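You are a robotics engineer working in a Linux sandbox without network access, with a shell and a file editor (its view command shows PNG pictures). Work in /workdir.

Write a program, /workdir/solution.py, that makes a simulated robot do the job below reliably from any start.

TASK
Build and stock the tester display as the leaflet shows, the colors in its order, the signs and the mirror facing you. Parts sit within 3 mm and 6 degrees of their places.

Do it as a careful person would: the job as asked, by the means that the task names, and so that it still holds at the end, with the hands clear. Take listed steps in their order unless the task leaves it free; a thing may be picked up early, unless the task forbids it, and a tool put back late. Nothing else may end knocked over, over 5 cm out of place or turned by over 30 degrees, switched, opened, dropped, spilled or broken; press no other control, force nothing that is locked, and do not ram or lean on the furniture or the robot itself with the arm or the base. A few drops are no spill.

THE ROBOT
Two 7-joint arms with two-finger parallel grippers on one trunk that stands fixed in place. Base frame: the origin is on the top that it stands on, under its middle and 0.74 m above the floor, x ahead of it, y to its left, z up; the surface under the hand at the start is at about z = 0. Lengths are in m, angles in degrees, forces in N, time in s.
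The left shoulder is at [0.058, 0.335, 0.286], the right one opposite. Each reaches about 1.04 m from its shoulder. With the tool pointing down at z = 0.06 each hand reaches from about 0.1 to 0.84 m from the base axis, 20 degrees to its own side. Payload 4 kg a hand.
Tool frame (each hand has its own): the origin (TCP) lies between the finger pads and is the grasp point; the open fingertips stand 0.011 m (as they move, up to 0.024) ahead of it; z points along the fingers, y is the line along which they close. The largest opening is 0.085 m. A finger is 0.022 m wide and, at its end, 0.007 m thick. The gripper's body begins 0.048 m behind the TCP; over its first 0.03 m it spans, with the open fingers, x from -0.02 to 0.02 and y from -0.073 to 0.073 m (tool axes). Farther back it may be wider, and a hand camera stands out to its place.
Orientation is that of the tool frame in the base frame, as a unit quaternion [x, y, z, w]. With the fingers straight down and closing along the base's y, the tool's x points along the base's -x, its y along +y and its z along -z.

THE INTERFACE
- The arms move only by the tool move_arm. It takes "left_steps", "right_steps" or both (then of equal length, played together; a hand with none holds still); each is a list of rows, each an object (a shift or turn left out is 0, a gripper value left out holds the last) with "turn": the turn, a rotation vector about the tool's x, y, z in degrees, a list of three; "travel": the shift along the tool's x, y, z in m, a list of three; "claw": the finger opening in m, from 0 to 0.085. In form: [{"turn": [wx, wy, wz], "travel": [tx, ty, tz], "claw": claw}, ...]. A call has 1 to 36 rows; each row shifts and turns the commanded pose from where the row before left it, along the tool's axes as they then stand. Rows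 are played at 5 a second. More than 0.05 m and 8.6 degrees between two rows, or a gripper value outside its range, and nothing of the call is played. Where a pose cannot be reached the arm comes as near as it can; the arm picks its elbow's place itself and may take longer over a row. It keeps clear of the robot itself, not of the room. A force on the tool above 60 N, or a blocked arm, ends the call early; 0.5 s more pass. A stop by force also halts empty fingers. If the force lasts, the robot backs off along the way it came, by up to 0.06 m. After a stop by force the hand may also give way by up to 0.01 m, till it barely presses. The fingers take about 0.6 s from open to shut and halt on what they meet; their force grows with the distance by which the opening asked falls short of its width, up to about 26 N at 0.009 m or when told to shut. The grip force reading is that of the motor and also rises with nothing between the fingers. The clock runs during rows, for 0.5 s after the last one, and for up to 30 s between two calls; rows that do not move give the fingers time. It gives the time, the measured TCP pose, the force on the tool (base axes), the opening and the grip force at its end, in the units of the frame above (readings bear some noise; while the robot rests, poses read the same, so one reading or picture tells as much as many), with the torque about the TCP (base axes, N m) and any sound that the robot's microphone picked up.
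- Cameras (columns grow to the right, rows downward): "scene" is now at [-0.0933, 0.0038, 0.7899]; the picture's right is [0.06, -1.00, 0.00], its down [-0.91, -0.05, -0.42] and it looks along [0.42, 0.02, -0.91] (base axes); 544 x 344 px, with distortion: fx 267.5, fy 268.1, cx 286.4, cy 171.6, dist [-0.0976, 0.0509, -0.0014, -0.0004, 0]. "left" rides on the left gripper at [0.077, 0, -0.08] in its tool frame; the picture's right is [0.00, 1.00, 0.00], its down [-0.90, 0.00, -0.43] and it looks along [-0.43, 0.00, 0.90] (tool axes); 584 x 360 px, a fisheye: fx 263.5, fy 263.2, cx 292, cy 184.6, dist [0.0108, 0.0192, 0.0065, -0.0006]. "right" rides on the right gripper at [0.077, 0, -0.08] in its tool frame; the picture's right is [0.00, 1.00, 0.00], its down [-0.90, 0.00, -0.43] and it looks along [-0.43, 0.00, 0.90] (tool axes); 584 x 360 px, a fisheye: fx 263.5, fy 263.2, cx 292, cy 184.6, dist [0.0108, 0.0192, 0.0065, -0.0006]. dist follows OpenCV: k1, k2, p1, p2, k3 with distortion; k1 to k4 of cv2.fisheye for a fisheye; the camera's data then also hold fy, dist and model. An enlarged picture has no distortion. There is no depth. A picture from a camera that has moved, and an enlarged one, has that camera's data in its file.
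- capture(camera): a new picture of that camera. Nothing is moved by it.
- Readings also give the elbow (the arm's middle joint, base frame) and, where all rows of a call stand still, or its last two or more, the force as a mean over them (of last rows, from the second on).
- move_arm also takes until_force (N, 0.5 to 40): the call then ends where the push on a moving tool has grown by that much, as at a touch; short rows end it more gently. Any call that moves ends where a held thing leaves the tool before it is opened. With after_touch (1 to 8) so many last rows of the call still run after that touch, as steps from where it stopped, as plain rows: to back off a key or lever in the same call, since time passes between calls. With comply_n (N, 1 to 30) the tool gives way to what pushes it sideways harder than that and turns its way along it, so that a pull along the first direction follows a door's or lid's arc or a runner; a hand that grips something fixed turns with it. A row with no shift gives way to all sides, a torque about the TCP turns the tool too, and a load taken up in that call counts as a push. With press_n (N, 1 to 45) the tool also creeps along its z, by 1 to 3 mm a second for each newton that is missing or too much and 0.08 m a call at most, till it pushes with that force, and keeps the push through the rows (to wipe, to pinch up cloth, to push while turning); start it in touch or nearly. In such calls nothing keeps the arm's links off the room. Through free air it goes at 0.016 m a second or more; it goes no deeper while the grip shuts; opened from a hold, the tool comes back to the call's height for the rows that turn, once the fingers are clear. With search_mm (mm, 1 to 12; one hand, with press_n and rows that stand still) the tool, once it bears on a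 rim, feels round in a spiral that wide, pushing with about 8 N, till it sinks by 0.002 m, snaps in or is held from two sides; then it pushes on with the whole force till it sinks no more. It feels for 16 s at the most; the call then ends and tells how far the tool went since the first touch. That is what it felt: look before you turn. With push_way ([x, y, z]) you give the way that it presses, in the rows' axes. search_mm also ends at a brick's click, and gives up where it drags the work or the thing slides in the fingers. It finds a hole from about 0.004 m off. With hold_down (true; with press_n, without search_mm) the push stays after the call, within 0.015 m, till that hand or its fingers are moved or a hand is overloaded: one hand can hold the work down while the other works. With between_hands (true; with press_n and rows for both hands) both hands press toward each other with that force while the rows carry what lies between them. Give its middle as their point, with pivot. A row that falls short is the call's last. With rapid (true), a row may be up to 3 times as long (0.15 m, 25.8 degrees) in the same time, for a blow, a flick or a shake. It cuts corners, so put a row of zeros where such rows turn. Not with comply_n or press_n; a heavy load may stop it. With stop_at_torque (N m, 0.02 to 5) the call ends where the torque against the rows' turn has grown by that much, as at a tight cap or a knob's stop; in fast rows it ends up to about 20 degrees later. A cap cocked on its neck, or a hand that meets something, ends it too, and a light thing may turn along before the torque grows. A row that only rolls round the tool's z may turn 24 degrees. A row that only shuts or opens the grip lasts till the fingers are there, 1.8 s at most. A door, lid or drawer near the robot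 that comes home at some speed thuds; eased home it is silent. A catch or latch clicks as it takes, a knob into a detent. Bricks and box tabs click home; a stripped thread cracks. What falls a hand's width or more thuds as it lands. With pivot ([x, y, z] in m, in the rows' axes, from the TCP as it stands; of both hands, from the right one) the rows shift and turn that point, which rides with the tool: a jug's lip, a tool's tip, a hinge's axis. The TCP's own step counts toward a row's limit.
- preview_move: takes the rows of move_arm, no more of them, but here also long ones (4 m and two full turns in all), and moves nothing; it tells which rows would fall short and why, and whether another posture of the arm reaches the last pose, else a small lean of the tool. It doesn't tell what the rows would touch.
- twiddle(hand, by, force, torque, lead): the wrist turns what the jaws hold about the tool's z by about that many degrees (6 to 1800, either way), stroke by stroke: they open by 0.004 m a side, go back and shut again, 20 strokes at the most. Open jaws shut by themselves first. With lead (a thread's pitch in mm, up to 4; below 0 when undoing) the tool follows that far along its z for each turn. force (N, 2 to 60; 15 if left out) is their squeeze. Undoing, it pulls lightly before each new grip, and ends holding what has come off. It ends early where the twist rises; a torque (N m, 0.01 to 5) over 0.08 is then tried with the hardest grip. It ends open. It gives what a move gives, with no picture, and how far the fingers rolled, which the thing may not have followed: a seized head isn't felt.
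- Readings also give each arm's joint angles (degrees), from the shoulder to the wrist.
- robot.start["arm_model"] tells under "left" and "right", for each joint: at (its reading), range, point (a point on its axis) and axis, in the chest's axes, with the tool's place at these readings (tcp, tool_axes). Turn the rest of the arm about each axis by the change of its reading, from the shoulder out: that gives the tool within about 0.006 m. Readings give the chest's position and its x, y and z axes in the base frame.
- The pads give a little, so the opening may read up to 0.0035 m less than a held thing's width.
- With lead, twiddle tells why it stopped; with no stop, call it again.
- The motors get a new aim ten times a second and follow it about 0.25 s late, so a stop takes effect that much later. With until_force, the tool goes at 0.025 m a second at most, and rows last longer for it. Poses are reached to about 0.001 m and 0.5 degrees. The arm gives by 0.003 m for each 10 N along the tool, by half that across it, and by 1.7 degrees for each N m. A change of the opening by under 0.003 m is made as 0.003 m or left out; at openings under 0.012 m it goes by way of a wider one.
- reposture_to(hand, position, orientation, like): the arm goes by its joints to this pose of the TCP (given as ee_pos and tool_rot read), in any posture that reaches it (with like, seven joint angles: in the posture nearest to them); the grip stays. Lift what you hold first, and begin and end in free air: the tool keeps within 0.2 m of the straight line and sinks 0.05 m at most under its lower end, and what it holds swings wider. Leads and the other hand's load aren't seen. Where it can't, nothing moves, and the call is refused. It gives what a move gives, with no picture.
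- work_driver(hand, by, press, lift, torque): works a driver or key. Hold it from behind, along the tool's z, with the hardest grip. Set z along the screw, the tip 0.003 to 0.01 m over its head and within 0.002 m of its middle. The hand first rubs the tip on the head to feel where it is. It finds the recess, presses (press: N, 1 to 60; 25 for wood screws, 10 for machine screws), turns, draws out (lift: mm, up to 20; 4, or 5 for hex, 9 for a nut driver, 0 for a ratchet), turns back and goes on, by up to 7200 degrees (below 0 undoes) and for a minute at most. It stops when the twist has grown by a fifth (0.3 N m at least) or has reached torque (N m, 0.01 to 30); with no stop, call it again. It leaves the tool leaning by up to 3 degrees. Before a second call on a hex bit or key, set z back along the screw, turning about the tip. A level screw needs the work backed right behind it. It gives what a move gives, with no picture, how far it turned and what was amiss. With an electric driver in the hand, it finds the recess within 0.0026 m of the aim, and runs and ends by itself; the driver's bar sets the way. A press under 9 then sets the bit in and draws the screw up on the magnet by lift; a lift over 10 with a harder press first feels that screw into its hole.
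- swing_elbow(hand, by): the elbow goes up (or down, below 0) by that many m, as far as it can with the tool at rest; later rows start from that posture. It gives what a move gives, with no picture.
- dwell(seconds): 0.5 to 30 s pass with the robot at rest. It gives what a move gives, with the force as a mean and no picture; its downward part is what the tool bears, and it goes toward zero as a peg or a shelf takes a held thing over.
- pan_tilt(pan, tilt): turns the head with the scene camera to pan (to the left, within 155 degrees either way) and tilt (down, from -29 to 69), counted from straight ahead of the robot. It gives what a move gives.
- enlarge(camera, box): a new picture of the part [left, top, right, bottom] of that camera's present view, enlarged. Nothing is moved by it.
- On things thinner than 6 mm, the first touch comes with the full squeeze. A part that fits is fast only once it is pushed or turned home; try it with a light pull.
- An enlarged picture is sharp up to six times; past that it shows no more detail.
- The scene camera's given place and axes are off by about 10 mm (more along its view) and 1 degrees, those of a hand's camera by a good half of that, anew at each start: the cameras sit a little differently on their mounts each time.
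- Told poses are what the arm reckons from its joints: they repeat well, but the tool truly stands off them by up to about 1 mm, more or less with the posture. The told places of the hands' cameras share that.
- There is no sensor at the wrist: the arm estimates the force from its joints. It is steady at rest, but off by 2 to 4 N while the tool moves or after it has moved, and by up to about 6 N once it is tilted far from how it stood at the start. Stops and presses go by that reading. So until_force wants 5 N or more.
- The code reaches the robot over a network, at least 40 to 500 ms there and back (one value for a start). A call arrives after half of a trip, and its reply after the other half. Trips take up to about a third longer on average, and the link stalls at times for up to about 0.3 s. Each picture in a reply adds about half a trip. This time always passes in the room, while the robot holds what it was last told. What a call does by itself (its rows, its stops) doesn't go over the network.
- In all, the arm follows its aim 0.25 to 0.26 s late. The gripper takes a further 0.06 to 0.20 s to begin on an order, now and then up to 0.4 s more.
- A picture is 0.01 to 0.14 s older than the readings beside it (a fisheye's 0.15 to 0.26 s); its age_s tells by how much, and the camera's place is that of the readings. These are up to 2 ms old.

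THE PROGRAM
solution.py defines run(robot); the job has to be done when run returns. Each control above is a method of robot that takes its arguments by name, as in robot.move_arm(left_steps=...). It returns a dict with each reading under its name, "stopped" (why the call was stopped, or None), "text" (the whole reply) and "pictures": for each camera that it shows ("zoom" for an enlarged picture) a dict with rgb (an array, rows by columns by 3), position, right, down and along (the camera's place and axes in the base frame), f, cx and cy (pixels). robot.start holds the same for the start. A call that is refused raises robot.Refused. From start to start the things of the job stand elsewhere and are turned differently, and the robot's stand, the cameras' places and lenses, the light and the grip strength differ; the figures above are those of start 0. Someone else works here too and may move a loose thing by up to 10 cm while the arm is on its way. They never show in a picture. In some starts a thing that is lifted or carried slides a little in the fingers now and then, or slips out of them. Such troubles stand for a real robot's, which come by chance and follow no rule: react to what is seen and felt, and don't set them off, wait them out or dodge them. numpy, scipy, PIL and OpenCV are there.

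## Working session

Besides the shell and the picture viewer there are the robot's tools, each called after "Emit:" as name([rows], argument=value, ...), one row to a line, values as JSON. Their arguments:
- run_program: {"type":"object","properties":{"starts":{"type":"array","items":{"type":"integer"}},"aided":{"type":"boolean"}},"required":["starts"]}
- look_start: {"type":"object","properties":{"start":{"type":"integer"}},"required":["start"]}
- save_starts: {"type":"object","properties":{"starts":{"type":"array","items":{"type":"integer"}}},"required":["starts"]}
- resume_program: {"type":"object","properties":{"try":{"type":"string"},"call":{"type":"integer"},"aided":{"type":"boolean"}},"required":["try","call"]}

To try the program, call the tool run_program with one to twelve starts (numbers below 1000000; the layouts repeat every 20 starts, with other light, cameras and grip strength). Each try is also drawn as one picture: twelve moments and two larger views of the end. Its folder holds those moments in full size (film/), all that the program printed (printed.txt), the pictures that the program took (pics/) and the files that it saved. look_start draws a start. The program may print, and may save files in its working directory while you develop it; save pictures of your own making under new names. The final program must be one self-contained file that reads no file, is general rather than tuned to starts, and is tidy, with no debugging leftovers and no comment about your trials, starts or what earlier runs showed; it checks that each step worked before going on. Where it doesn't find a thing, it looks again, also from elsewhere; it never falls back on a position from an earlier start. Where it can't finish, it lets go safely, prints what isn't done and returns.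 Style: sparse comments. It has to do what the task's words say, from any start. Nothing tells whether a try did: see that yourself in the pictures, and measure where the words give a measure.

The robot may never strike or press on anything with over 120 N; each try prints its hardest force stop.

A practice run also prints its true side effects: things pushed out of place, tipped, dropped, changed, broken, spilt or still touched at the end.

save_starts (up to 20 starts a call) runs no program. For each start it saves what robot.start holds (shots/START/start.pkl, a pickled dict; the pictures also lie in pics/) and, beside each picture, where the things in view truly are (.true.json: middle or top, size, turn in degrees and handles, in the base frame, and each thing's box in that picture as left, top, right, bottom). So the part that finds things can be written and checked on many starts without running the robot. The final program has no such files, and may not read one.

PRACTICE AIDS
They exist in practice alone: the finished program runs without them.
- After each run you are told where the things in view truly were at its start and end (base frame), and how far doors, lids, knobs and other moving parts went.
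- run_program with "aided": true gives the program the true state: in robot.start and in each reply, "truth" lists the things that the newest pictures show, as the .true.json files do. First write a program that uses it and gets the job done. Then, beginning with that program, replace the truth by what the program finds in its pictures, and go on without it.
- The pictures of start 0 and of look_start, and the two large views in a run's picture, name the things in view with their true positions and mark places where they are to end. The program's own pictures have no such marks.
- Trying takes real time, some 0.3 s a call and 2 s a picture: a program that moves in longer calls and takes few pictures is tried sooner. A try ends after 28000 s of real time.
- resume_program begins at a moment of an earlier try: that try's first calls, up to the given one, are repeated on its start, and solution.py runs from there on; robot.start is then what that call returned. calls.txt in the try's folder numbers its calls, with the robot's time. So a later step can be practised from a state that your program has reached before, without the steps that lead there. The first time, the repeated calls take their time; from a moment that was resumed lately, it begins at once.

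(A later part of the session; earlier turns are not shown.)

```bash
cd /workdir && cat final.sh && wc -l src/*.py && grep -n "bare_spot\|def read_leaflet" src/*.py && cat tmp/ed.py
```

```text
#!/bin/sh
# the tidy build: no notes, no dev wrapper
cd /workdir && cat src/a_geom.py src/b_parts.py src/c_arm.py src/c_look.py src/d_job.py | grep -v -E "^\s*(if .*: )?note\(" > ${1:-solution.py} && python -c "import ast,sys;ast.parse(open('${1:-solution.py}').read())" && ! grep -n -E "note\(|show\(" ${1:-solution.py}
  394 src/a_geom.py
  356 src/b_parts.py
  251 src/c_arm.py
  135 src/c_look.py
  669 src/d_job.py
   95 src/z_dev.py
 1900 total
src/c_look.py:102:def read_leaflet(picture):
src/d_job.py:382:    def bare_spot(self, part):
src/d_job.py:602:        spot = self.bare_spot(part)
def sub(path, old, new, count=1):
    s=open(path).read()
    assert old in s, (path, old)
    open(path,'w').write(s.replace(old,new,count))
def cut(path, a, b, new):
    s=open(path).read()
    i=s.index(a); k=s.index(b,i) if b else len(s)
    open(path,'w').write(s[:i]+new+s[k:])
A,B,C,L,J,D=[f'/workdir/src/{n}.py' for n in ('a_geom','b_parts','c_arm','c_look','d_job','z_dev')]
```

```bash
cd /workdir && cat src/d_job.py | sed -n 1,340p
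```

```text
# ---------------------------------------------------------------- the job

CRUISE = 0.27
APPROACH = 75 * MM
HOVER = 16 * MM
TOUCH, BUMP, PUSH, KNOCK = 6.0, 9.0, 12.0, 18.0   # N


def viewpoint(hand, target, distance, yaw, tip):
    """A hand's pose from which target lies ahead of the fingers in its picture."""
    pose = turn(Z, yaw) @ turn(Y, tip + 180)
    sight = pose[:3, :3] @ np.array([-np.sin(14 * DEG), 0, np.cos(14 * DEG)])
    return frame(target - distance * sight - carry(pose, hand.mount[:3, 3])) @ pose


def raised(pose, height):
    return shift(z=max(0.0, height - pose[2, 3])) @ pose


def cheapest_first(options, *costs):
    """The options of finite cost in the order of their summed costs, worked out only as needed."""
    queue = [(0, index, 0, option) for index, option in enumerate(options)]
    while queue:
        total, index, done, option = heapq.heappop(queue)
        if done == len(costs):
            yield option
        elif (total := total + costs[done](*option)) < np.inf:
            heapq.heappush(queue, (total, index, done + 1, option))


class Job:
    def __init__(self, robot):
        self.link = Link(robot)
        self.scene = Camera(self.link, 'scene')
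        self.hands = {name: Hand(self.link, name) for name in ('left', 'right')}
        self.parts = kit()
        self.plinth = Plinth('plinth', 0, 0, 0)
        self.trays = []

    def things(self, *without):
        """All that has a known place, as shapes with their poses."""
        return [(part.shape, part.pose) for part in (self.plinth, *self.parts)
                if part.pose is not None and part not in without]

    @property
    def built(self):
        return [self.plinth] + [part for part in self.parts if part.fitted]

    def move_built(self, move):
        for part in self.built:
            part.pose = move @ part.pose

    # ---- getting about

    def room(self, tool, opening, things, load=None, floor=0.0):
        """The least gap between a hand, with its load, and the things."""
        fingers = gripper(round(opening / MM))
        gap = carry(tool, np.vstack([fingers.hull, WRIST.hull]))[:, 2].min() - floor
        for skin, pose in [(shape.skin, pose) for shape, pose in things] + [(BODY, np.eye(4))]:
            if gap < 0:
                break
            points = carry(inv(tool) @ pose, skin)
            points = points[np.hypot(points[:, 0], points[:, 1]) < 0.2]
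            gap = min(gap, fingers.gap_to(points), WRIST.gap_to(points))
            if load:
                gap = min(gap, load[0].gap_to(carry(inv(load[1]), points)))
        return gap

    def near_leaflet(self, tool):
        if self.plinth.pose is None or tool[2, 3] > CRUISE + 0.02:
            return False
        return carry(inv(self.plinth.pose), wrist_of(tool))[0] > 0.24

    def way(self, hand, start, goal, part=None, hold=None):
        """Up, across and down, as low as the things allow."""
        things, load, height = self.things(part), None, CRUISE
        opening = hand.opening if part else 0.085
        if part:
            load = part.shape, hold
            height = 0.05 + max(pose[2, 3] - carry(pose @ hold, part.shape.hull)[:, 2].min()
                                for pose in (start, goal))
        while True:
            across = hand.across(raised(start, height), raised(goal, height))
            if height > 0.4 or all((pose[2, 3] >= CRUISE or hand.posture(pose)[3] < JOINT_LIMITS[3] - 2)
                                   and self.room(pose, opening, things, load) > 14 * MM
                                   for pose in trace(across, 0.02, 10)):
                return [*across, goal]
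            height += 0.015

    def travel(self, hand, goal, claw=None):
        path = self.way(hand, hand.pose, goal, hand.held, hand.hold)
        direct = hand.reaches(*path)
        if not direct or (hand.awry and not hand.held):
            note('  reposture', hand.name, hand.reading('joint angles'), show(goal))
            height = path[0][2, 3] + 0.04
            hand.move(raised(hand.pose, height))
            if not hand.reposture(raised(goal, height)) and not direct:
                hand.reposture(raised(self.rest_pose(hand), height))
            path = self.way(hand, hand.pose, goal, hand.held, hand.hold)
        if hand.held:
            hand.go(*path[:-1])
            hand.go(goal, until_force=KNOCK)
        else:
            hand.go(*path, claw=claw)

    def rest_pose(self, hand):
        return shift(0.36, 0.45 * hand.side, 0.32) @ turn(Z, 60 * hand.side) @ turn(Y, 180)

    def park(self, hand):
        if np.linalg.norm(hand.pose[:3, 3] - self.rest_pose(hand)[:3, 3]) > 0.02:
            self.travel(hand, self.rest_pose(hand))

    def clear_for(self, hand):
        for other in self.hands.values():
            if other is not hand:
                self.park(other)

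    def tour(self, hand, target, distance, sides):
        """Takes the hand's camera to each (yaw, tip) side of a target that it can reach."""
        for yaw, tip in sides:
            view = viewpoint(hand, target, distance, yaw * hand.side, tip)
            cramped = self.near_leaflet(view) or self.room(view, hand.opening, self.things()) < 14 * MM
            if cramped or hand.strain(view) == np.inf:
                continue
            try:
                self.clear_for(hand)
                self.travel(hand, view)
            except Trouble:
                continue
            yield hand

    # ---- first looks

    def sight_slots(self, camera, near, span):
        """A picture of the plinth, its pose as that picture shows it, and the share of edges met."""
        picture = camera.look(carry(near, Plinth.shape.hull), span)
        ray = unit(near[:3, 3] - picture.pose[:3, 3])
        for farther in (0, 12, -12, 24, -24, 36, -36, 48, -48):
            poses = spun(frame(farther * MM * ray) @ near, range(-6, 7))
            pose, _ = sweep(picture, Plinth.slots, poses, patch(span + 0.014, 2 * MM), 2 * MM)
            pose, share = settle(picture, [Plinth.slots], pose, spread(10, 10, 10, 2, 2, 2),
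                                 reaches=(12, 8, 5, 3, 2))
            if share > 0.9:
                break
        return picture, pose, share

    def find_plinth(self):
        """The bare plinth as the scene camera sees it, or failing that a hand's camera."""
        tours = (self.tour(hand, 0.3 * X, 0.5, [(0, 10)]) for hand in self.hands.values())
        for camera in itertools.chain([self.scene] * 2, *tours):
            picture = camera.capture()
            near, _ = sweep(picture, Plinth.shape, spun(shift(0.35), range(-45, 46, 3)),
                            patch(0.35, 6 * MM), 6 * MM,
                            allowed=on_colour(picture, Plinth.mask, Plinth.marks))
            picture, pose, share = self.sight_slots(camera, near, 0.03)
            note('plinth', camera.name, share, show(near), show(pose))
            if share > 0.7:
                return shift(*near[:2, 3]) @ turn(Z, heading(pose))
        raise Trouble('the plinth was not found')

    def plinth_views(self, hand):
        """Pictures of the plinth from several sides, each with the plinth's pose in the camera."""
        span = 0.07
        for camera in self.tour(hand, self.plinth.pose[:3, 3], 0.37,
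                                ((0, 15), (0, -15), (80, -15), (40, 15), (80, 5), (0, 0), (-30, 0))):
            picture, pose, share = self.sight_slots(camera, self.plinth.pose, span)
            note(hand.name, 'view', share)
            if share > 0.8:
                self.plinth.pose, span = shift(*pose[:2, 3]) @ turn(Z, heading(pose)), 0.025
                yield picture, inv(picture.pose) @ pose

    def calibrate(self, hand):
        """Finds how the hand's camera sits on its mount, and with that the plinth's true place."""
        views = list(itertools.islice(self.plinth_views(hand), 4))
        if len(views) < 3:
            raise Trouble(f'the {hand.name} camera could not make out the plinth')
        sigma = np.r_[spread(8, 8, 8, 1, 1, 1), spread(30, 30, 0.3, 0.05, 0.05, 5)]
        hull = Plinth.shape.hull

        def posed(picture, x):
            return inv(picture.told @ nudge(x[:6])) @ self.plinth.pose @ nudge(x[6:])

        def misses(x):
            return np.concatenate([(carry(posed(picture, x), hull) - carry(seen, hull)).ravel() / MM
                                   for picture, seen in views] + [x / sigma])

        first = least_squares(misses, np.zeros(12), x_scale=sigma).x
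        terms = [(picture, Plinth.slots,
                  lambda x, p=picture, i=12 + 6 * n: nudge(x[i:i + 6]) @ posed(p, first + x[:12]), ())
                 for n, (picture, _) in enumerate(views)]
        arm_error = np.tile(spread(0.25, 0.25, 0.25, 0.03, 0.03, 0.03), len(views))
        x, share = fit(terms, np.r_[sigma, arm_error], (6, 3, 2))
        x = first + x[:12]
        note(hand.name, share, show(nudge(x[:6])), show(level(self.plinth.pose @ nudge(x[6:]))))
        if share < 0.8:
            raise Trouble(f'the views of the {hand.name} camera do not agree')
        hand.correction = nudge(x[:6])
        self.plinth.pose = level(self.plinth.pose @ nudge(x[6:]))

    def calibrate_scene(self):
        picture, pose, share = self.sight_slots(self.scene, self.plinth.pose, 0.07)
        if share > 0.7:
            self.scene.correction = inv(picture.told) @ self.plinth.pose @ inv(pose) @ picture.pose
        note('scene', share, show(self.scene.correction))

    def leaflet_views(self):
        for y in (0.22, 0.0, 0.44, -0.22):
            region = corners((0.15, y - 0.25, 0), (0.35, y + 0.25, 0.15))
            yield self.scene.look(carry(self.plinth.pose, region), 0)
        for y in (0.2, 0.35, 0.0, -0.2):
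            hand = self.hands['left' if y >= 0 else 'right']
            middle = carry(self.plinth.pose, (0.27, y, 0.1))
            for camera in self.tour(hand, middle, 0.42, [(0, -25)]):
                yield camera.look(middle + corners((-0.06, -0.2, -0.1), (0.06, 0.2, 0.1)), 0)

    def read_order(self):
        hues = next(filter(None, map(read_leaflet, self.leaflet_views())), None)
        if hues is None:
            raise Trouble('the leaflet could not be read')
        rounds = sorted((p for p in self.parts if isinstance(p, Round)),
                        key=lambda p: (-p.seat[0, 3], -p.seat[1, 3]))
        for part, hue in zip(rounds, hues):
            part.paint(hue, [h for other, h in zip(rounds, hues) if type(other) is type(part)])
        note('hues', np.round(hues))

    def views(self, close):
        """Pictures of the table, each with the middle of what it shows."""
        x, y = self.plinth.pose[:2, 3]
        for around in () if close else ((x, y + 0.28), (x, y - 0.29), (0.1, -0.1)):
            region = np.vstack([corners((-0.18, -0.2, 0), (0.18, 0.2, 0.06)), (0.12, 0, 0.22)])
            yield self.scene.look(carry(shift(*around), region), 0), around
        for around in ((0.12, -0.1), (x, y - 0.29), (0.12, 0.15), (x, y + 0.28)):
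            hand = self.hands['left' if around[1] > y else 'right']
            for camera in self.tour(hand, np.r_[around, 0], 0.45, [(0, 25 if around[0] < 0.25 else 5)]):
                yield camera.look(carry(shift(*around), corners((-0.2, -0.2, 0), (0.2, 0.2, 0))), 0), around

    def survey(self, wanted, close=False):
        """Looks over the table till the wanted parts are found; close: with the hands' cameras only."""
        waiting = sorted((p for p in self.parts if not p.fitted), key=lambda p: p.mask is None)
        for picture, around in self.views(close):
            for part in list(waiting):
                centre, span = around, 0.2
                if part.mask is None:
                    if self.parts[-1].pose is None:
                        continue
                    centre, span = carry(self.parts[-1].pose, part.holder), 0.03
                pose, share = spot(picture, part, centre, span, self.things(*waiting))
                if share > (0.55 if part.pose is None or part in wanted else 0.8):
                    part.pose = pose
                    waiting.remove(part)
                    note('  found', part.name, round(share, 2), show(pose))
            if not set(wanted) & set(waiting):
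                return

    def place_trays(self):
        """Works out where the trays are from what stands in their holders."""
        sides, header = [p.pose for p in self.parts if isinstance(p, Side)], self.parts[-1].pose
        if all(pose is not None for pose in (*sides, header)):
            self.trays = [(PANEL_TRAY, between(*sides, 0.5)), (TESTER_TRAY, header)]

    def seek(self, part):
        """Looks closely round where a part fell or was last seen. Tells whether it is there."""
        around = part.fell_at if part.pose is None else carry(part.pose, part.middle)[:2]
        if around is None:
            return False
        size, middle = np.ptp(part.shape.hull, axis=0), np.r_[around, part.middle[2]]
        hands = sorted(self.hands.values(), key=lambda hand: -hand.side * around[1])
        for hand in hands:
            hand.claw(0.085)
        sides = ((0, 0), (70, -15), (0, 25), (0, -20), (-40, 10), (40, 20), (90, 15))
        tours = (self.tour(hand, middle, 0.3 + 0.4 * np.linalg.norm(size), sides) for hand in hands)
        region = middle + corners(-size / 2 - (0.09, 0.09, 0), size / 2 + (0.09, 0.09, 0))
        pictures = [camera.look(region) for camera in itertools.islice(itertools.chain(*tours), 3)]
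        if not pictures:
            return False
        others = self.things(part)
        for index, (shape, pose) in enumerate(self.trays):
            move, share = settle_together(pictures, [(shape, pose, others)], pose,
                                          spread(3, 3, 0.3, 0.05, 0.05, 1), (10, 6, 3, 2))
            note('  tray', round(share, 2), show(inv(pose) @ move @ pose))
            if share > 0.4:
                self.trays[index] = shape, move @ pose
        pose, share = spot_fallen(pictures, part, around, others, self.trays)
        note('  sought', round(share, 2), carry(pose, part.middle) / MM, 'lean', round(lean(pose), 1), pose[:3, 2])
        if share > 0.55:
            part.pose = pose
        return share > 0.55

    def follow_display(self):
        """Finds the display again, should it have been pushed away."""
        hull = Plinth.shape.hull
        picture = self.scene.look(carry(self.plinth.pose, hull), 0.11)
        pose, score = sweep(picture, Plinth.shape, spun(self.plinth.pose, range(-30, 31, 2)),
                            patch(0.11, 3 * MM), 3 * MM)
        note('  display', round(score, 2), show(inv(self.plinth.pose) @ pose))
        if score > 0.4 and np.abs(carry(pose, hull) - carry(self.plinth.pose, hull)).max() > 15 * MM:
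            self.move_built(pose @ inv(self.plinth.pose))
            members = [(part.shape, part.pose, self.things(part)) for part in self.built]
            move, _ = settle_together([picture], members, pose, spread(6, 6, 0.3, 0.05, 0.05, 2),
                                      (20, 12, 6, 3))
            self.move_built(move)
            note('  display moved', _, show(self.plinth.pose))

    # ---- handling

    def seat_of(self, part):
        """Where the part belongs, going by the things that carry it."""
        carriers = self.carriers(part)
        if len(carriers) == 1:
            return carriers[0].pose @ inv(carriers[0].seat) @ part.seat
        left, right = (carry(side.pose @ inv(side.seat), (part.seat[0, 3], side.seat[1, 3], part.seat[2, 3]))
                       for side in carriers)
        across = unit(left - right)
        back = unit(np.cross(across, Z))
        return frame((left + right) / 2, np.c_[back, across, np.cross(back, across)])

    def carriers(self, part):
        return [p for p in (self.plinth, *self.parts) if p.name in part.stands_on]

    def choices(self, part, start, goals):
        """Hands and grips with room and reach both at the start and at a goal, the best first."""
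        things = self.things(part) + (self.trays if toppled(start) or part.home is not None else [])
        floor = np.clip(carry(start, part.shape.hull)[:, 2].min(), 0, TRAY_FLOOR)
        if toppled(start) and part.pinches:
            starts, grips = [start], part.rescue_grips(start)
        else:
            starts, grips = [start @ turn(Z, spin) for spin in part.spins], part.grips()
        poses, origins = [*starts, *goals], range(len(starts))

        @functools.cache
        def strain(hand, grip, at):
            tool = poses[at] @ grip.pose
            if self.near_leaflet(tool):
                return np.inf
            return max(hand.strain(tool), hand.strain(raised(tool, CRUISE)))

        @functools.cache
        def tightness(grip, at):
```

```bash
cd /workdir && cat src/d_job.py | sed -n 340,670p
```

```text
        def tightness(grip, at):
            tool = poses[at] @ grip.pose
            if at in origins:
                stages = (0, grip.width), (0, grip.opening), (APPROACH, grip.opening)
                wanted, gap = 7, min(self.room(tool @ shift(z=-back), opening, things, floor=floor)
                                     for back, opening in stages)
            else:
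                wanted, gap = 4, self.room(tool, grip.width + 8 * MM, things)
            return max(0, wanted - gap / MM) if gap > MM else np.inf

        def twist(grip, a, b):
            return angle_gap(heading(poses[a] @ grip.pose), heading(poses[b] @ grip.pose)) / 200

        for grip, hand, a, b in cheapest_first(
                itertools.product(grips, self.hands.values(), origins, range(len(starts), len(poses))),
                lambda grip, hand, a, b: grip.awkward + 4 * (hand.name != part.hand),
                lambda grip, hand, a, b: strain(hand, grip, a),
                lambda grip, hand, a, b: strain(hand, grip, b) + twist(grip, a, b),
                lambda grip, hand, a, b: tightness(grip, a),
                lambda grip, hand, a, b: tightness(grip, b)):
            if all(np.linalg.norm(wrist_of(poses[a] @ grip.pose) - point) > 0.04 for point in part.barred):
                yield hand, poses[a], grip, poses[b]

    def choose(self, part, goals):
        """Brings a hand over the part, for the best grip that the arm can play through."""
        for hand, pose, grip, goal in itertools.islice(self.choices(part, part.pose, goals), 6):
            tool, end = pose @ grip.pose, goal @ grip.pose
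            near, lifted = tool @ shift(z=-APPROACH), shift(z=part.sunk + 0.02) @ tool
            hover = shift(z=part.depth + HOVER) @ end
            note('  grip', hand.name, 'yaw', round(heading(tool) % 360 - 180), round(heading(hover) % 360 - 180), 'lean', round(180 - lean(tool)), round(180 - lean(end)), 'w', grip.width, carry(inv(tool) @ pose, part.middle) / MM, hand.posture(tool).round(), hand.posture(end).round())
            self.clear_for(hand)
            with contextlib.suppress(Trouble):
                self.travel(hand, raised(near, CRUISE), claw=grip.opening)
                if hand.awry:
                    hand.reposture(hand.pose)
                if hand.reaches(near, tool, *self.way(hand, lifted, hover, part, inv(grip.pose)), end):
                    part.pose = pose
                    return hand, grip, goal
            note('TROUBLE in choose')
            part.barred.append(wrist_of(tool))
        raise Trouble(f'the {part.name} is out of reach')

    def bare_spot(self, part):
        """The freest place behind the plinth, where a part can be taken anew."""
        self.clear_for(None)
        spots = [self.plinth.pose @ shift(0.16, y) for y in np.arange(-0.12, 0.13, 0.03)]
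        picture = self.scene.look([spot[:3, 3] for spot in spots], 0.06)

        def clutter(spot):
            at = picture.pixels(carry(spot, patch(0.04, 2 * MM)))
            return picture.sample(picture.cue(bright), at).std()
        return min(spots, key=clutter)

    def check_on(self, hand, part, span):
        """Looks at a waiting part again and makes sure that it is still about there."""
        picture = hand.look(carry(part.pose, part.shape.hull), span + 3 * MM)
        shapes, others, sigma = part.showing, self.things(part), spread(2, 2, 0.7, *part.wobble)
        turns = (0,) if isinstance(part, Round) else range(-4, 5)
        if toppled(part.pose):
            shapes, others, sigma = part.shapes, others + self.trays, spread(2, 2, 1, 1, 1, 3)
        pose, _ = sweep(picture, shapes[0], spun(part.pose, turns), patch(span, MM), MM, others, crop=True)
        pose, share = settle(picture, shapes, pose, sigma, others, reaches=(8, 4, 3, 2))
        note('  look', 0, round(share, 2), show(pose))
        if share < 0.45:
            raise Trouble(f'the {part.name} is not where it was')
        part.pose = pose

    def pick(self, hand, part, grip):
        def short_by(distance):
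            return part.pose @ grip.pose @ shift(z=-distance)

        part.barred.append(wrist_of(short_by(0)))
        self.check_on(hand, part, 15 * MM)
        if hand.pose[2, 3] > short_by(APPROACH)[2, 3] + 0.03:
            hand.go(short_by(APPROACH), until_force=BUMP)
            self.check_on(hand, part, 8 * MM)
        hand.go(short_by(0.03), until_force=BUMP)
        self.check_on(hand, part, 4 * MM)
        hand.go(short_by(0), pace=5 * MM, until_force=BUMP)
        hand.claw(0)
        note('  width', hand.opening / MM, hand.reading('joint angles'))
        if not -3.5 * MM < hand.opening - grip.width < 3 * MM:
            hand.claw(grip.opening)
            raise Trouble(f'the fingers missed the {part.name}')
        part.barred.pop()
        hand.held, hand.hold, hand.span = part, inv(hand.pose) @ part.pose, grip.width
        part.home, part.pose = part.pose, None
        hand.go(shift(z=part.sunk + 0.02) @ hand.pose, pace=8 * MM)
        self.gauge(hand)

    def gauge(self, hand):
        """Measures how the part lies in the fingers, where it may have slid."""
        part = hand.held
        pictures = [hand.look(carry(hand.pose @ hand.hold, points), 8 * MM)
                    for points in (part.shape.hull, *part.details)]
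        tool = hand.tool_at(pictures[0])
        pose, share = in_fingers(pictures, part, tool, hand.hold, hand.span)
        note('  hold', round(share, 2), show(inv(tool) @ pose @ inv(hand.hold)))
        if share < 0.3:
            raise Trouble(f'the {part.name} cannot be made out in the fingers')
        hand.hold = inv(tool) @ pose

    def sight(self, hand, part):
        """Measures what carries the part, from over its seat."""
        carriers, seat = self.carriers(part), self.seat_of(part)
        pictures = [hand.look(carry(seat @ shift(z=part.depth), points))
                    for points in (corners((-0.07, -0.11, 0), (0.07, 0.11, 0)), *part.details)]
        load = [(part.shape, hand.tool_at(pictures[0]) @ hand.hold)] if hand.held else []
        members = [(shape, p.pose, self.things(p) + load)
                   for p in (carriers if len(carriers) == 1 else self.built)
                   for shape in (*p.landmarks(pictures[0].pose[:3, 3]), *part.guides)]

        def fitted(start, reaches):
            moved = [(shape, start @ pose, rest) for shape, pose, rest in members]
            move, share = settle_together(pictures, moved, seat, spread(2, 2, 0.7, 0.2, 0.2, 0.4), reaches)
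            return move @ start, share

        tries = [fitted(np.eye(4), reaches) for reaches in ((10, 6, 3, 2), (30, 18, 10, 6, 3, 2))]
        tries += [fitted(frame(offset), (6, 3, 2)) for offset in patch(2.5 * MM, 2.5 * MM)]
        move, share = best_of(tries)
        note('  sight', round(share, 2), show(inv(seat) @ move @ seat))
        if share < 0.4:
            raise Trouble(f'the place for the {part.name} is not where it was')
        self.move_built(move)

    def line_up(self, hand, goal):
        """Brings the part's feet over the goal as closely as the aim's steps allow."""
        part = hand.held
        steps = np.array(list(itertools.product(*[range(-n, n + 1) for n in (3, 3, 2, 2, 2, 1)])))
        turns = Rotation.from_rotvec(steps[:, 3:] * AIM_STEP[3:]).as_matrix()
        for attempt in range(6):
            tool = hand.pose
            held = tool @ hand.hold
            feet = (carry(held, part.feet) - tool[:3, 3]) @ turns.transpose(0, 2, 1)
            feet = carry(inv(goal), feet + (tool[:3, 3] + steps[:, :3] * MM)[:, None]) - part.feet
            miss = np.abs(feet[..., :2]).max((1, 2))
            slant = np.linalg.norm(np.cross(turns @ held[:3, 2], goal[:3, 2]), axis=1)
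            cost = miss + 0.6 * slant * part.depth + 0.1 * np.abs(feet[..., 2]).max(1)
            cost += 0.02 * MM * np.count_nonzero(steps, axis=1)
            best = cost.argmin()
            note('  line', show(inv(goal) @ held), steps[best], round(miss[best] / MM, 2))
            now = len(steps) // 2
            if best == now or cost[now] < part.play * (0.6 + 0.08 * attempt):
                break
            hand.step(steps[best])

    def ease_in(self, hand, seat):
        """Lowers the part under a force limit, feeling for the opening if it meets the rim.
        Tells whether it went home."""
        depth = hand.held.depth

        def height():
            return (inv(seat) @ hand.pose @ hand.hold)[2, 3]

        for limit in (TOUCH, PUSH):
            if height() > depth / 5:
                hand.move(shift(z=-height() - depth / 3 - MM) @ hand.pose, pace=MM, until_force=limit)
                note('  down', limit, show(inv(seat) @ hand.pose @ hand.hold), hand.reading('contact_force'))
            if height() > 1.15 * depth:
                return False
        if height() > depth / 2:
            hand.play([{}] * 5, press_n=8, search_mm=3, push_way=(-hand.pose[2, :3]).tolist())
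            note('  search', show(inv(seat) @ hand.pose @ hand.hold))
        return -depth / 3 < height() < depth / 2

    def let_go(self, hand):
        part = hand.held
        part.pose, hand.held = hand.pose @ hand.hold, None
        hand.claw(hand.span + 8 * MM)
        hand.move(hand.pose @ shift(z=-0.05), pace=0.01)

    def set_down(self, hand, place):
        """Puts the held part on a place other than its seat."""
        part = hand.held
        above = shift(z=part.sunk + 8 * MM) @ place
        self.travel(hand, shift(z=HOVER) @ above @ inv(hand.hold))
        self.gauge(hand)
        hand.go(above @ inv(hand.hold), pace=5 * MM, until_force=BUMP)
        if not toppled(place):
            self.line_up(hand, above)
        hand.move(shift(z=-part.sunk - 14 * MM) @ hand.pose, pace=MM, until_force=TOUCH)
        note('  set down', show(inv(place) @ hand.pose @ hand.hold))
        self.let_go(hand)

    def insert(self, hand, part):
        def hover():
            return self.seat_of(part) @ shift(*part.aside, part.depth + HOVER) @ inv(hand.hold)

        self.travel(hand, hover())
        for _ in range(4):
            self.gauge(hand)
            self.sight(hand, part)
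            seat = self.seat_of(part)
            above = seat @ shift(z=part.depth + part.headroom)
            path = [pose @ inv(hand.hold) for pose in (seat @ shift(z=part.depth + HOVER), above)]
            if not hand.move(*path, pace=5 * MM, until_force=TOUCH):
                self.line_up(hand, above)
                if self.ease_in(hand, seat):
                    return self.let_go(hand)
            hand.move(raised(hand.pose, hover()[2, 3]), hover(), pace=4 * MM, until_force=KNOCK)
        raise Trouble(f'the {part.name} would not go in')

    def sits(self, hand, part):
        """Looks whether a part that was let go sits in its place."""
        def in_place(pose):
            off = inv(seat) @ pose
            return not toppled(off) and np.abs(carry(off, part.middle) - part.middle).max() < 3 * MM

        seat, sigma = self.seat_of(part), spread(1, 1, 1.5, 1, 1, part.wobble[2])
        picture = hand.look(carry(seat, part.shape.hull), 6 * MM)
        starts = list(itertools.product((seat, part.pose), ((8, 4, 2), (24, 12, 6, 3, 2))))
        starts += [(frame(offset) @ seat, (6, 3, 2)) for offset in patch(1.5 * MM, 1.5 * MM)]
        starts += [(shift(z=share * part.depth) @ seat, (12, 6, 3, 2)) for share in (0.5, 1)]
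        fits = [settle(picture, part.shapes, start, sigma, self.things(part), reaches)
                for start, reaches in starts]
        pose, share = best_of([found for found in fits if in_place(found[0])] or [(seat, 0.0)])
        note('  seated', round(share, 2), show(inv(seat) @ pose), round(max(s for _, s in fits), 2))
        if share < max(0.4, best_of(fits)[1] - 0.15):
            return False
        part.pose = pose
        return True

    def inspect(self, hand, part):
        """In doubt, measures the display anew, as it may have been nudged, and looks from other sides."""
        tour = self.tour(hand, carry(part.pose, part.middle), 0.36, ((0, -15), (60, -15), (80, 0), (0, 0)))
        part.fitted = self.sits(hand, part)
        for camera in () if part.fitted else itertools.islice(itertools.chain([hand], tour), 4):
            with contextlib.suppress(Trouble):
                self.sight(camera, part)
            part.fitted = self.sits(camera, part)
            if part.fitted:
                break
        if not part.fitted:
            raise Trouble(f'the {part.name} does not sit right')

    # ---- the whole job

    def prepare(self):
        for hand in self.hands.values():
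            x, y, _ = hand.pose[:3, 3]
            hand.move(frame((min(x, 0.4), y, 0.32), hand.pose[:3, :3]))
        for hand in self.hands.values():
            hand.reposture(self.rest_pose(hand))
        self.clear_for(None)
        self.plinth.pose = self.find_plinth()
        for hand in self.hands.values():
            self.clear_for(hand)
            self.calibrate(hand)
        self.clear_for(None)
        self.calibrate_scene()
        self.read_order()
        self.survey(self.parts)
        self.place_trays()

    def needs_new_grip(self, part):
        if toppled(part.pose) and part.stands_free:
            return True
        movable = part.stands_free or (toppled(part.pose) and part.lying)
        return movable and not any(self.choices(part, part.pose, [self.seat_of(part)]))

    def move_aside(self, part):
        """Stands a part on the bare table, or lays it there so that it can be stood up next."""
        spot = self.bare_spot(part)
        places = spun(spot, range(0, 360, 30)) if part.stands_free else [self.seat_of(part)]
        if not any(self.choices(part, part.pose, places)):
            ways = [spot @ part.resting(pose) for way in part.lying for pose in spun(way, range(0, 360, 45))]
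            places = [pose for pose in ways if any(self.choices(part, pose, places))]
        hand, grip, place = self.choose(part, places)
        self.pick(hand, part, grip)
        self.set_down(hand, place)

    def install(self, part):
        for _ in range(2):
            if self.needs_new_grip(part):
                self.move_aside(part)
        hand, grip, _ = self.choose(part, [self.seat_of(part)])
        self.pick(hand, part, grip)
        self.insert(hand, part)
        self.inspect(hand, part)

    def free_hands(self):
        """Puts back what is still held."""
        for hand in self.hands.values():
            if hand.held:
                try:
                    self.set_down(hand, hand.held.home)
                except Trouble:
                    if hand.held:
                        hand.move(shift(z=-0.3) @ hand.pose, pace=4 * MM, until_force=TOUCH)
                        self.let_go(hand)

    def persist(self, part):
        """Installs a part, looking round anew after each setback."""
        for attempt in range(5):
            try:
                if attempt or part.pose is None:
                    self.clear_for(None)
                    self.follow_display()
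                    disturbed = attempt > 1 or part.home is not None
                    if not (disturbed and self.seek(part)):
                        self.clear_for(None)
                        self.survey([part], close=attempt % 2 == 0)
                if part.pose is None:
                    raise Trouble(f'the {part.name} was not found')
                return self.install(part)
            except Trouble as trouble:
                note('TROUBLE', trouble)
                print(f'Setback: {trouble}.')
                self.free_hands()

    def build(self):
        """Installs all in order; what had to be left gets another go before the header is in the way."""
        *rest, header = self.parts
        for part in (*rest, *rest, header):
            if not part.fitted and all(p is self.plinth or p.fitted for p in self.carriers(part)):
                self.persist(part)
        self.clear_for(None)

    def run(self):
        try:
            self.prepare()
            self.build()
        except Trouble as trouble:
            print(f'Stopped: {trouble}.')
        missing = [part.name for part in self.parts if not part.fitted]
        print(f'Not done: {", ".join(missing)}.' if missing else 'The display is complete.')


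def run(robot):
    Job(robot).run()
```

```bash
cd /workdir && cat src/c_look.py src/c_arm.py
```

```text
# ---------------------------------------------------------------- finding things

def spread(*values):
    """Three lengths in mm and three angles in degrees."""
    return np.array(values) * np.r_[[MM] * 3, [DEG] * 3]


def settle_together(pictures, members, pivot, sigma, reaches):
    """The move that lays (shape, pose, what may hide it) members on their edges, and the share
    of these that were met. sigma is how far they may be off, in the axes of pivot."""
    def posed(picture, pose):
        to_camera, local = inv(picture.pose) @ pivot, inv(pivot) @ pose
        return lambda x: to_camera @ nudge(x) @ local
    x, share = fit([(picture, shape, posed(picture, pose), blockers)
                    for picture in pictures for shape, pose, blockers in members], sigma, reaches)
    return pivot @ nudge(x) @ inv(pivot), share


def settle(picture, shapes, pose, sigma, blockers=(), reaches=(12, 6, 3, 2)):
    """Refines one thing's pose."""
    move, share = settle_together([picture], [(shape, pose, blockers) for shape in shapes],
                                  frame(pose[:3, 3]), sigma, reaches)
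    return move @ pose, share


def best_of(fits):
    """Of (pose, share) pairs the first one, unless another is clearly better."""
    best = max(fits, key=lambda found: found[1])
    return fits[0] if fits[0][1] > best[1] - 0.02 else best


def on_colour(picture, rule, marks, taken=(), least=0.75):
    """A test for sweep: the marks lie on the right colour, and off the things already known."""
    def allowed(pose, offsets):
        good = np.ones(len(offsets), bool)
        if rule is not None:
            at = picture.pixels(carry(pose, marks) + offsets[:, None])
            good = (picture.sample(picture.cue(rule), at, 0) * picture.inside(at)).mean(1) > least
        for shape, place in taken:
            low, high = shape.hull.min(0), shape.hull.max(0)
            local = carry(inv(place), carry(pose, marks.mean(0)) + offsets)
            good &= ~((local > low - 4 * MM) & (local < high + 4 * MM)).all(1)
        return good
    return allowed


def spot(picture, part, around, span, known):
    """Where in the picture the part stands upright, and how well it fits there."""
    shape = part.shape.above(part.sunk)
    marks = part.marks if part.mask else shape.hull.mean(0)[None]
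    pose, score = sweep(picture, shape, spun(shift(*around[:2], TRAY_FLOOR), part.headings),
                        patch(span, 2.5 * MM), 2.5 * MM, (), on_colour(picture, part.mask, marks, known))
    if score < 0.25:
        return pose, 0.0
    turning = 3 if len(part.headings) > 1 else 0.01
    return settle(picture, part.showing, pose, spread(4, 4, 1, 0.2, 0.2, turning), known, (4, 3, 2))


def spot_fallen(pictures, part, around, known, trays):
    """The pose of a part that lies anyhow near a point, and the share of its edges met."""
    def fitted(pose, pictures, reaches):
        members = [(shape, pose, known + trays) for shape in part.shapes]
        move, share = settle_together(pictures, members, frame(carry(pose, part.middle)),
                                      spread(10, 10, 15, 10, 10, 10), reaches)
        return move @ pose, share

    def merit(found):
        pose, share = found
        middle = carry(pose, part.middle)
        if any(np.linalg.norm(middle - carry(place, part.middle)) < 15 * MM for _, place in known):
            return -np.inf
        return (share - 0.4) * sum(len(picture.outline(shape, inv(picture.pose) @ pose, known + trays)[0])
                                   for picture in pictures for shape in part.shapes)

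    starts = [pose for pose in (part.pose, part.home) if pose is not None]
    offsets = patch(0.11, 4 * MM) + (*around, TRAY_FLOOR)
    for picture in pictures[:2] if part.mask else ():
        allowed = on_colour(picture, part.mask, part.marks, known, 0.45)
        rough = [sweep(picture, part.shape, poses, offsets, 4 * MM, allowed=allowed, grain=10)
                 for poses in part.tumbles()]
        starts += [fitted(pose, [picture], (24, 12, 6))[0]
                   for pose, _ in heapq.nlargest(16, rough, key=lambda found: found[1])]
    best = max((fitted(pose, pictures, (18, 10, 5, 3, 2)) for pose in starts), key=merit)
    return best if merit(best) > 0 else (best[0], 0.0)


def in_fingers(pictures, part, tool, hold, span):
    """The pose of a held part, which may have slid or swung, and the share of its edges met."""
    def fitted(pose):
        def off_the_pads(shape):
            x, y, z = carry(inv(tool) @ pose, shape.edges[:, :3]).T
            return shape.only((np.abs(x) > 15 * MM) | (np.abs(y) < span / 2 - 2 * MM)
                              | (z > fingertip(span) + 5 * MM))
        move, share = settle_together(pictures, [(off_the_pads(shape), pose, ()) for shape in part.shapes],
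                                      tool, spread(*part.slack), (12, 6, 3, 2))
        return move @ pose, share

    return best_of([fitted(shift(z=-slide * MM) @ tool @ turn(Y, swing) @ hold)
                    for slide, swing in itertools.product(part.slides, part.swings)])


def read_leaflet(picture):
    """The hues of the testers and of the pots, each from left to right, in the view from above."""
    h, s, v = np.moveaxis(hsv(cv2.GaussianBlur(picture.rgb, (0, 0), 0.7)), -1, 0)
    paper = cv2.dilate(cv2.blur(v, (5, 5)), np.ones((41, 41)))
    ink = np.uint8((s > 0.25) | (v < 0.6 * paper))
    ink = cv2.morphologyEx(ink, cv2.MORPH_CLOSE, np.ones((3, 3)))
    board = np.float32([(80, 130), (-80, 130), (-80, -130), (80, -130)])
    spots = [circle(4, STEP_X, y, 8) for y in TESTER_WELLS]
    spots += [circle(15, -STEP_X, y, 8) for y in POT_WELLS]
    blanks = np.array([(x, y) for x in (-47, -11, 11, 47) for y in (-90, -30, 30, 90)]
                      + [(-STEP_X, y) for y in POT_WELLS])
    for contour in cv2.findContours(ink, cv2.RETR_LIST, cv2.CHAIN_APPROX_SIMPLE)[0]:
        if cv2.contourArea(contour) < 1500:
            continue
        outline = cv2.convexHull(contour)
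        quad = np.float32(cv2.approxPolyDP(outline, 0.03 * cv2.arcLength(outline, True), True))[:, 0]
        if len(quad) != 4:
            continue
        if cv2.contourArea(quad, True) > 0:
            quad = quad[::-1]
        for first in range(4):
            turned = np.roll(quad, -first, 0)
            mapping = cv2.getPerspectiveTransform(board, turned)

            def colours(points, mapping=mapping):
                at = cv2.perspectiveTransform(np.float32(points)[None], mapping)[0]
                return np.stack([picture.sample(picture.rgb[..., k], at) for k in range(3)], -1)
            dots = hsv(np.array([np.median(colours(points), 0) for points in spots])[None])[0]
            white = hsv(colours(blanks)[None])[0, :, 1] < 0.2
            if dots[:, 1].min() > 0.35 and white.mean() > 0.85:
                return dots[:, 0].tolist()
    return None


# ---------------------------------------------------------------- the robot

class Trouble(Exception):
    """A step didn't work."""


@functools.lru_cache(maxsize=None)
def gripper(opening_mm):
    half, tip = opening_mm / 2, fingertip(opening_mm * MM) / MM
    hand = Shape()
    for inner, outer, depth, z0, z1 in ((half, half + 8, 11.5, tip - 38, tip),
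                                        (half + 6, half + 14, 11.5, tip - 38, tip - 10),
                                        (half + 2, half + 32, 19, -48, tip - 38)):
        hand.box(-depth, depth, inner, outer, z0, z1, drawn=False)
        hand.box(-depth, depth, -outer, -inner, z0, z1, drawn=False)
    span = 64 + opening_mm * 9 / 85
    return hand.box(-20, 20, -span, span, -90, -48, drawn=False)


WRIST = (Shape().box(-38, 38, -42, 42, -150, -78, drawn=False)
         .box(-46, 46, -46, 46, -350, -140, drawn=False)
         .box(0, 100, -22, 22, -125, -66, drawn=False)
         .box(0, 85, -50, 50, -200, -140, drawn=False))
TRUNK = Shape().box(-100, 75, -30, 30, 70, 100, drawn=False).box(-100, 15, -30, 30, 100, 450, drawn=False)
BODY = np.vstack([TRUNK.skin]
                 + [np.c_[circle(radius, x, y), np.full(48, z)] * MM
                    for x, y, radius, low, high in ((0, 0, 55, 0, 80),
                                                    (58, 335, 52, 0, 220), (58, 335, 88, 220, 450),
                                                    (58, -335, 52, 0, 220), (58, -335, 88, 220, 450))
                    for z in range(low, high + 1, 10)])
SHOULDER = np.array([0.058, 0.335, 0.286])
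UPPER_ARM, FOREARM, WRIST_BACK = 0.421, 0.314, 0.31
ELBOW_OUT = 30 * DEG
JOINT_LIMITS = np.array([168, 120, 168, 144, 168, 112, 168])
AIM_STEP = np.r_[[1 * MM] * 3, [0.5 * DEG] * 3]   # the arm's aim moves by whole such steps


def wrist_of(tool):
    return tool[:3, 3] - WRIST_BACK * tool[:3, 2]


def between(start, end, share):
    twist = Rotation.from_matrix(start[:3, :3].T @ end[:3, :3]).as_rotvec()
    return frame(start[:3, 3] + share * (end[:3, 3] - start[:3, 3]),
                 start[:3, :3] @ Rotation.from_rotvec(share * twist).as_matrix())


def trace(poses, pace, twist=8.0):
    """Poses along straight lines through the given ones, pace and twist apart at most."""
    path = [poses[0]]
    for start, end in zip(poses, poses[1:]):
        step = offset_of(inv(start) @ end)
        count = int(np.ceil(max(np.linalg.norm(step[:3]) / pace,
                                np.linalg.norm(step[3:]) / DEG / twist, 1e-6)))
        path += [between(start, end, (i + 1) / count) for i in range(count)]
    return path


def as_rows(path):
    steps = [offset_of(inv(a) @ b) for a, b in zip(path, path[1:])]
    return [{'travel': s[:3].tolist(), 'turn': (s[3:] / DEG).tolist()} for s in steps]


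class Link:
    """The robot and its latest readings."""

    def __init__(self, robot):
        self.robot, self.now = robot, dict(robot.start)

    def call(self, control, **arguments):
        try:
            reply = getattr(self.robot, control)(**arguments)
        except self.robot.Refused as refusal:
            raise Trouble(f'{control} was refused: {refusal}') from None
        self.now.update(reply)
        return reply


class Camera:
    def __init__(self, link, name):
        self.link, self.name = link, name
        self.lens = link.robot.start['pictures'][name]
        self.balance = white_balance(self.lens['rgb'])
        self.correction = np.eye(4)

    def told_pose(self):
        return Picture(self.lens).told

    def in_the_way(self, told):
        return []

    def picture(self, data):
        picture = Picture(data, self.correction, self.balance)
        picture.blockers = self.in_the_way(picture.told)
        return picture

    def capture(self):
        return self.picture(self.link.call('capture', camera=self.name)['pictures'][self.name])

    def look(self, points, margin=4 * MM):
        """An enlarged picture of these points."""
        wide = Picture(self.lens)
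        wide.pose = self.told_pose() @ self.correction
        around = (np.asarray(points)[:, None] + margin * np.vstack([np.eye(3), -np.eye(3)]))
        at = wide.pixels(around.reshape(-1, 3))
        size = np.array(wide.rgb.shape[1::-1]) - 1
        low, high = np.clip(at.min(0), 0, size), np.clip(at.max(0), 0, size)
        half = np.maximum((high - low) / 2, size / 12)
        middle = np.clip((low + high) / 2, half, size - half)
        box = np.rint(np.r_[middle - half, middle + half]).astype(int).tolist()
        return self.picture(self.link.call('enlarge', camera=self.name, box=box)['pictures']['zoom'])


class Hand(Camera):
    def __init__(self, link, name):
        super().__init__(link, name)
        self.side = 1 if name == 'left' else -1
        self.mounts = [inv(self.pose) @ Picture(self.lens).told]
        self.held = None        # the part in the fingers
        self.hold = None        # its pose in the tool's frame
        self.span = 0.0         # its width between the pads

    def reading(self, what):
        return np.array(self.link.now[f'{self.name}_{what}'])

    @property
    def pose(self):
        return frame(self.reading('ee_pos'), Rotation.from_quat(self.reading('tool_rot')).as_matrix())

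    @property
    def opening(self):
        return float(np.clip(self.reading('grip_width'), 0, 0.085))

    @property
    def mount(self):
        first = self.mounts[0]
        return first @ nudge(np.median([offset_of(inv(first) @ m) for m in self.mounts], 0))

    def told_pose(self):
        return self.pose @ self.mount

    def picture(self, data):
        self.mounts.append(inv(self.pose) @ Picture(data).told)
        return super().picture(data)

    def tool_at(self, picture):
        return picture.told @ inv(self.mount)

    def in_the_way(self, told):
        return [(gripper(round(self.opening / MM)), told @ inv(self.mount)), (TRUNK, np.eye(4))]

    def posture(self, pose):
        """The joint angles at a pose with the elbow up and somewhat out."""
        x, z, tcp = pose[:3, [0, 2, 3]].T * (1, self.side, 1)
        wrist = tcp - WRIST_BACK * z - SHOULDER
        span, line = np.linalg.norm(wrist), unit(wrist)
        along = np.clip((UPPER_ARM ** 2 - FOREARM ** 2 + span ** 2) / (2 * span * UPPER_ARM), -1, 1)
        up = unit(Z - line[2] * line)
        out = np.cos(ELBOW_OUT) * up + np.sin(ELBOW_OUT) * np.cross(up, line)
        upper = along * line + np.sqrt(1 - along ** 2) * out
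        links = np.array([Z, upper, unit(wrist - UPPER_ARM * upper), z])
        hinges = np.vstack([Y, unit(np.cross(links[:-1], links[1:])), np.cross(x, z)])
        joints = np.zeros(7)
        joints[1::2] = np.arccos(np.clip((links[:-1] * links[1:]).sum(1), -1, 1))
        joints[0::2] = np.arctan2((np.cross(hinges[:-1], hinges[1:]) * links).sum(1),
                                  (hinges[:-1] * hinges[1:]).sum(1))
        return joints * (-1, 1, 1, 1, 1, 1, 1) / DEG

    def strain(self, pose):
        """How near a pose brings the arm to its limits; infinite beyond them."""
        joints = self.posture(pose)
        ahead, out, _ = wrist_of(pose) * (1, self.side, 1)
        past_the_trunk = out < -0.25 or (out < 0 and ahead < 0.1)
        if (np.abs(joints) > JOINT_LIMITS).any() or joints[3] < 20 or past_the_trunk:
            return np.inf
        elbow, wrist, roll = joints[[3, 5, 6]]
        excess = (35 - elbow) / 10, 2 * (elbow - 141.5), (25 - wrist) / 10, (abs(roll) - 120) / 12
        return np.maximum(0, excess).sum()

    @property
    def awry(self):
        return np.abs(self.reading('joint angles') - self.posture(self.pose)).max() > 40

    def across(self, start, goal):
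        """Poses from start to goal that turn the way round which the wrist allows."""
        shares = np.linspace(0, 1, 9)
        short = [between(start, goal, share) for share in shares]
        roll = np.array([self.posture(pose)[6] for pose in short])
        unwind = self.side * (np.unwrap(roll, period=360)[-1] - roll[-1])
        return [spun(pose, [unwind * share])[0] for pose, share in zip(short, shares)]

    def reaches(self, *poses):
        rows = as_rows(trace([self.pose, *poses], 0.3, 60))
        reply = self.link.call('preview_move', **{f'{self.name}_steps': rows})
        if 'fall short' in reply['text']: note('  preview', len(rows), reply['text'])
        return 'fall short' not in reply['text']

    def play(self, rows, **options):
        """Plays rows; gives why they were stopped, if they were."""
        for first in range(0, len(rows), 36):
            reply = self.link.call('move_arm', **{f'{self.name}_steps': rows[first:first + 36]}, **options)
            if self.held and self.opening < self.span - 3.5 * MM:
                lost, self.held = self.held, None
                here = self.pose[:2, 3]
                lost.fell_at = here + np.clip((lost.home[:2, 3] - here) / 2, -0.05, 0.05)
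                raise Trouble(f'the {lost.name} left the fingers')
            if reply['stopped'] or 'leant on' in reply['text']:
                return reply['stopped'] or 'it leant on something'
        return None

    def move(self, *poses, pace=None, claw=None, **options):
        pace = pace or (0.025 if self.held else 0.045)
        rows = as_rows(trace([self.pose, *poses], pace, 6 if self.held else 8)) + [{}, {}]
        if claw is not None:
            rows[0]['claw'] = claw
        return self.play(rows, **options)

    def go(self, *poses, **options):
        """Moves through free air and makes sure that it arrived."""
        for _ in range(3):
            stopped = self.move(*poses, **options)
            miss = offset_of(inv(self.pose) @ poses[-1])
            off = np.linalg.norm(miss[:3]), np.linalg.norm(miss[3:])
            if stopped or off[0] > 0.01 or off[1] > 3 * DEG:
                break
            if off[0] < 1.8 * MM and off[1] < 1 * DEG:
                return
            poses = poses[-1:]
        raise Trouble(f'the {self.name} hand fell short ({stopped or "out of reach"})')

    def step(self, steps, **options):
        """Moves by whole aim steps along and about the base's axes."""
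        delta, pose = np.multiply(steps, AIM_STEP), self.pose
        goal = frame(pose[:3, 3]) @ nudge(delta) @ frame(rotation=pose[:3, :3])
        return self.play(as_rows(trace([pose, goal], 2 * MM, 2)) + [{}], **options)

    def reposture(self, pose):
        """Goes to a pose by the joints, if the arm finds a way."""
        try:
            self.link.call('reposture_to', hand=self.name, position=pose[:3, 3].tolist(),
                           orientation=Rotation.from_matrix(pose[:3, :3]).as_quat().tolist(),
                           like=self.posture(pose).tolist())
        except Trouble:
            note('  reposture refused')
            return False
        return True

    def claw(self, opening):
        self.play([{'claw': float(np.clip(opening, 0, 0.085))}, {}, {}])
```

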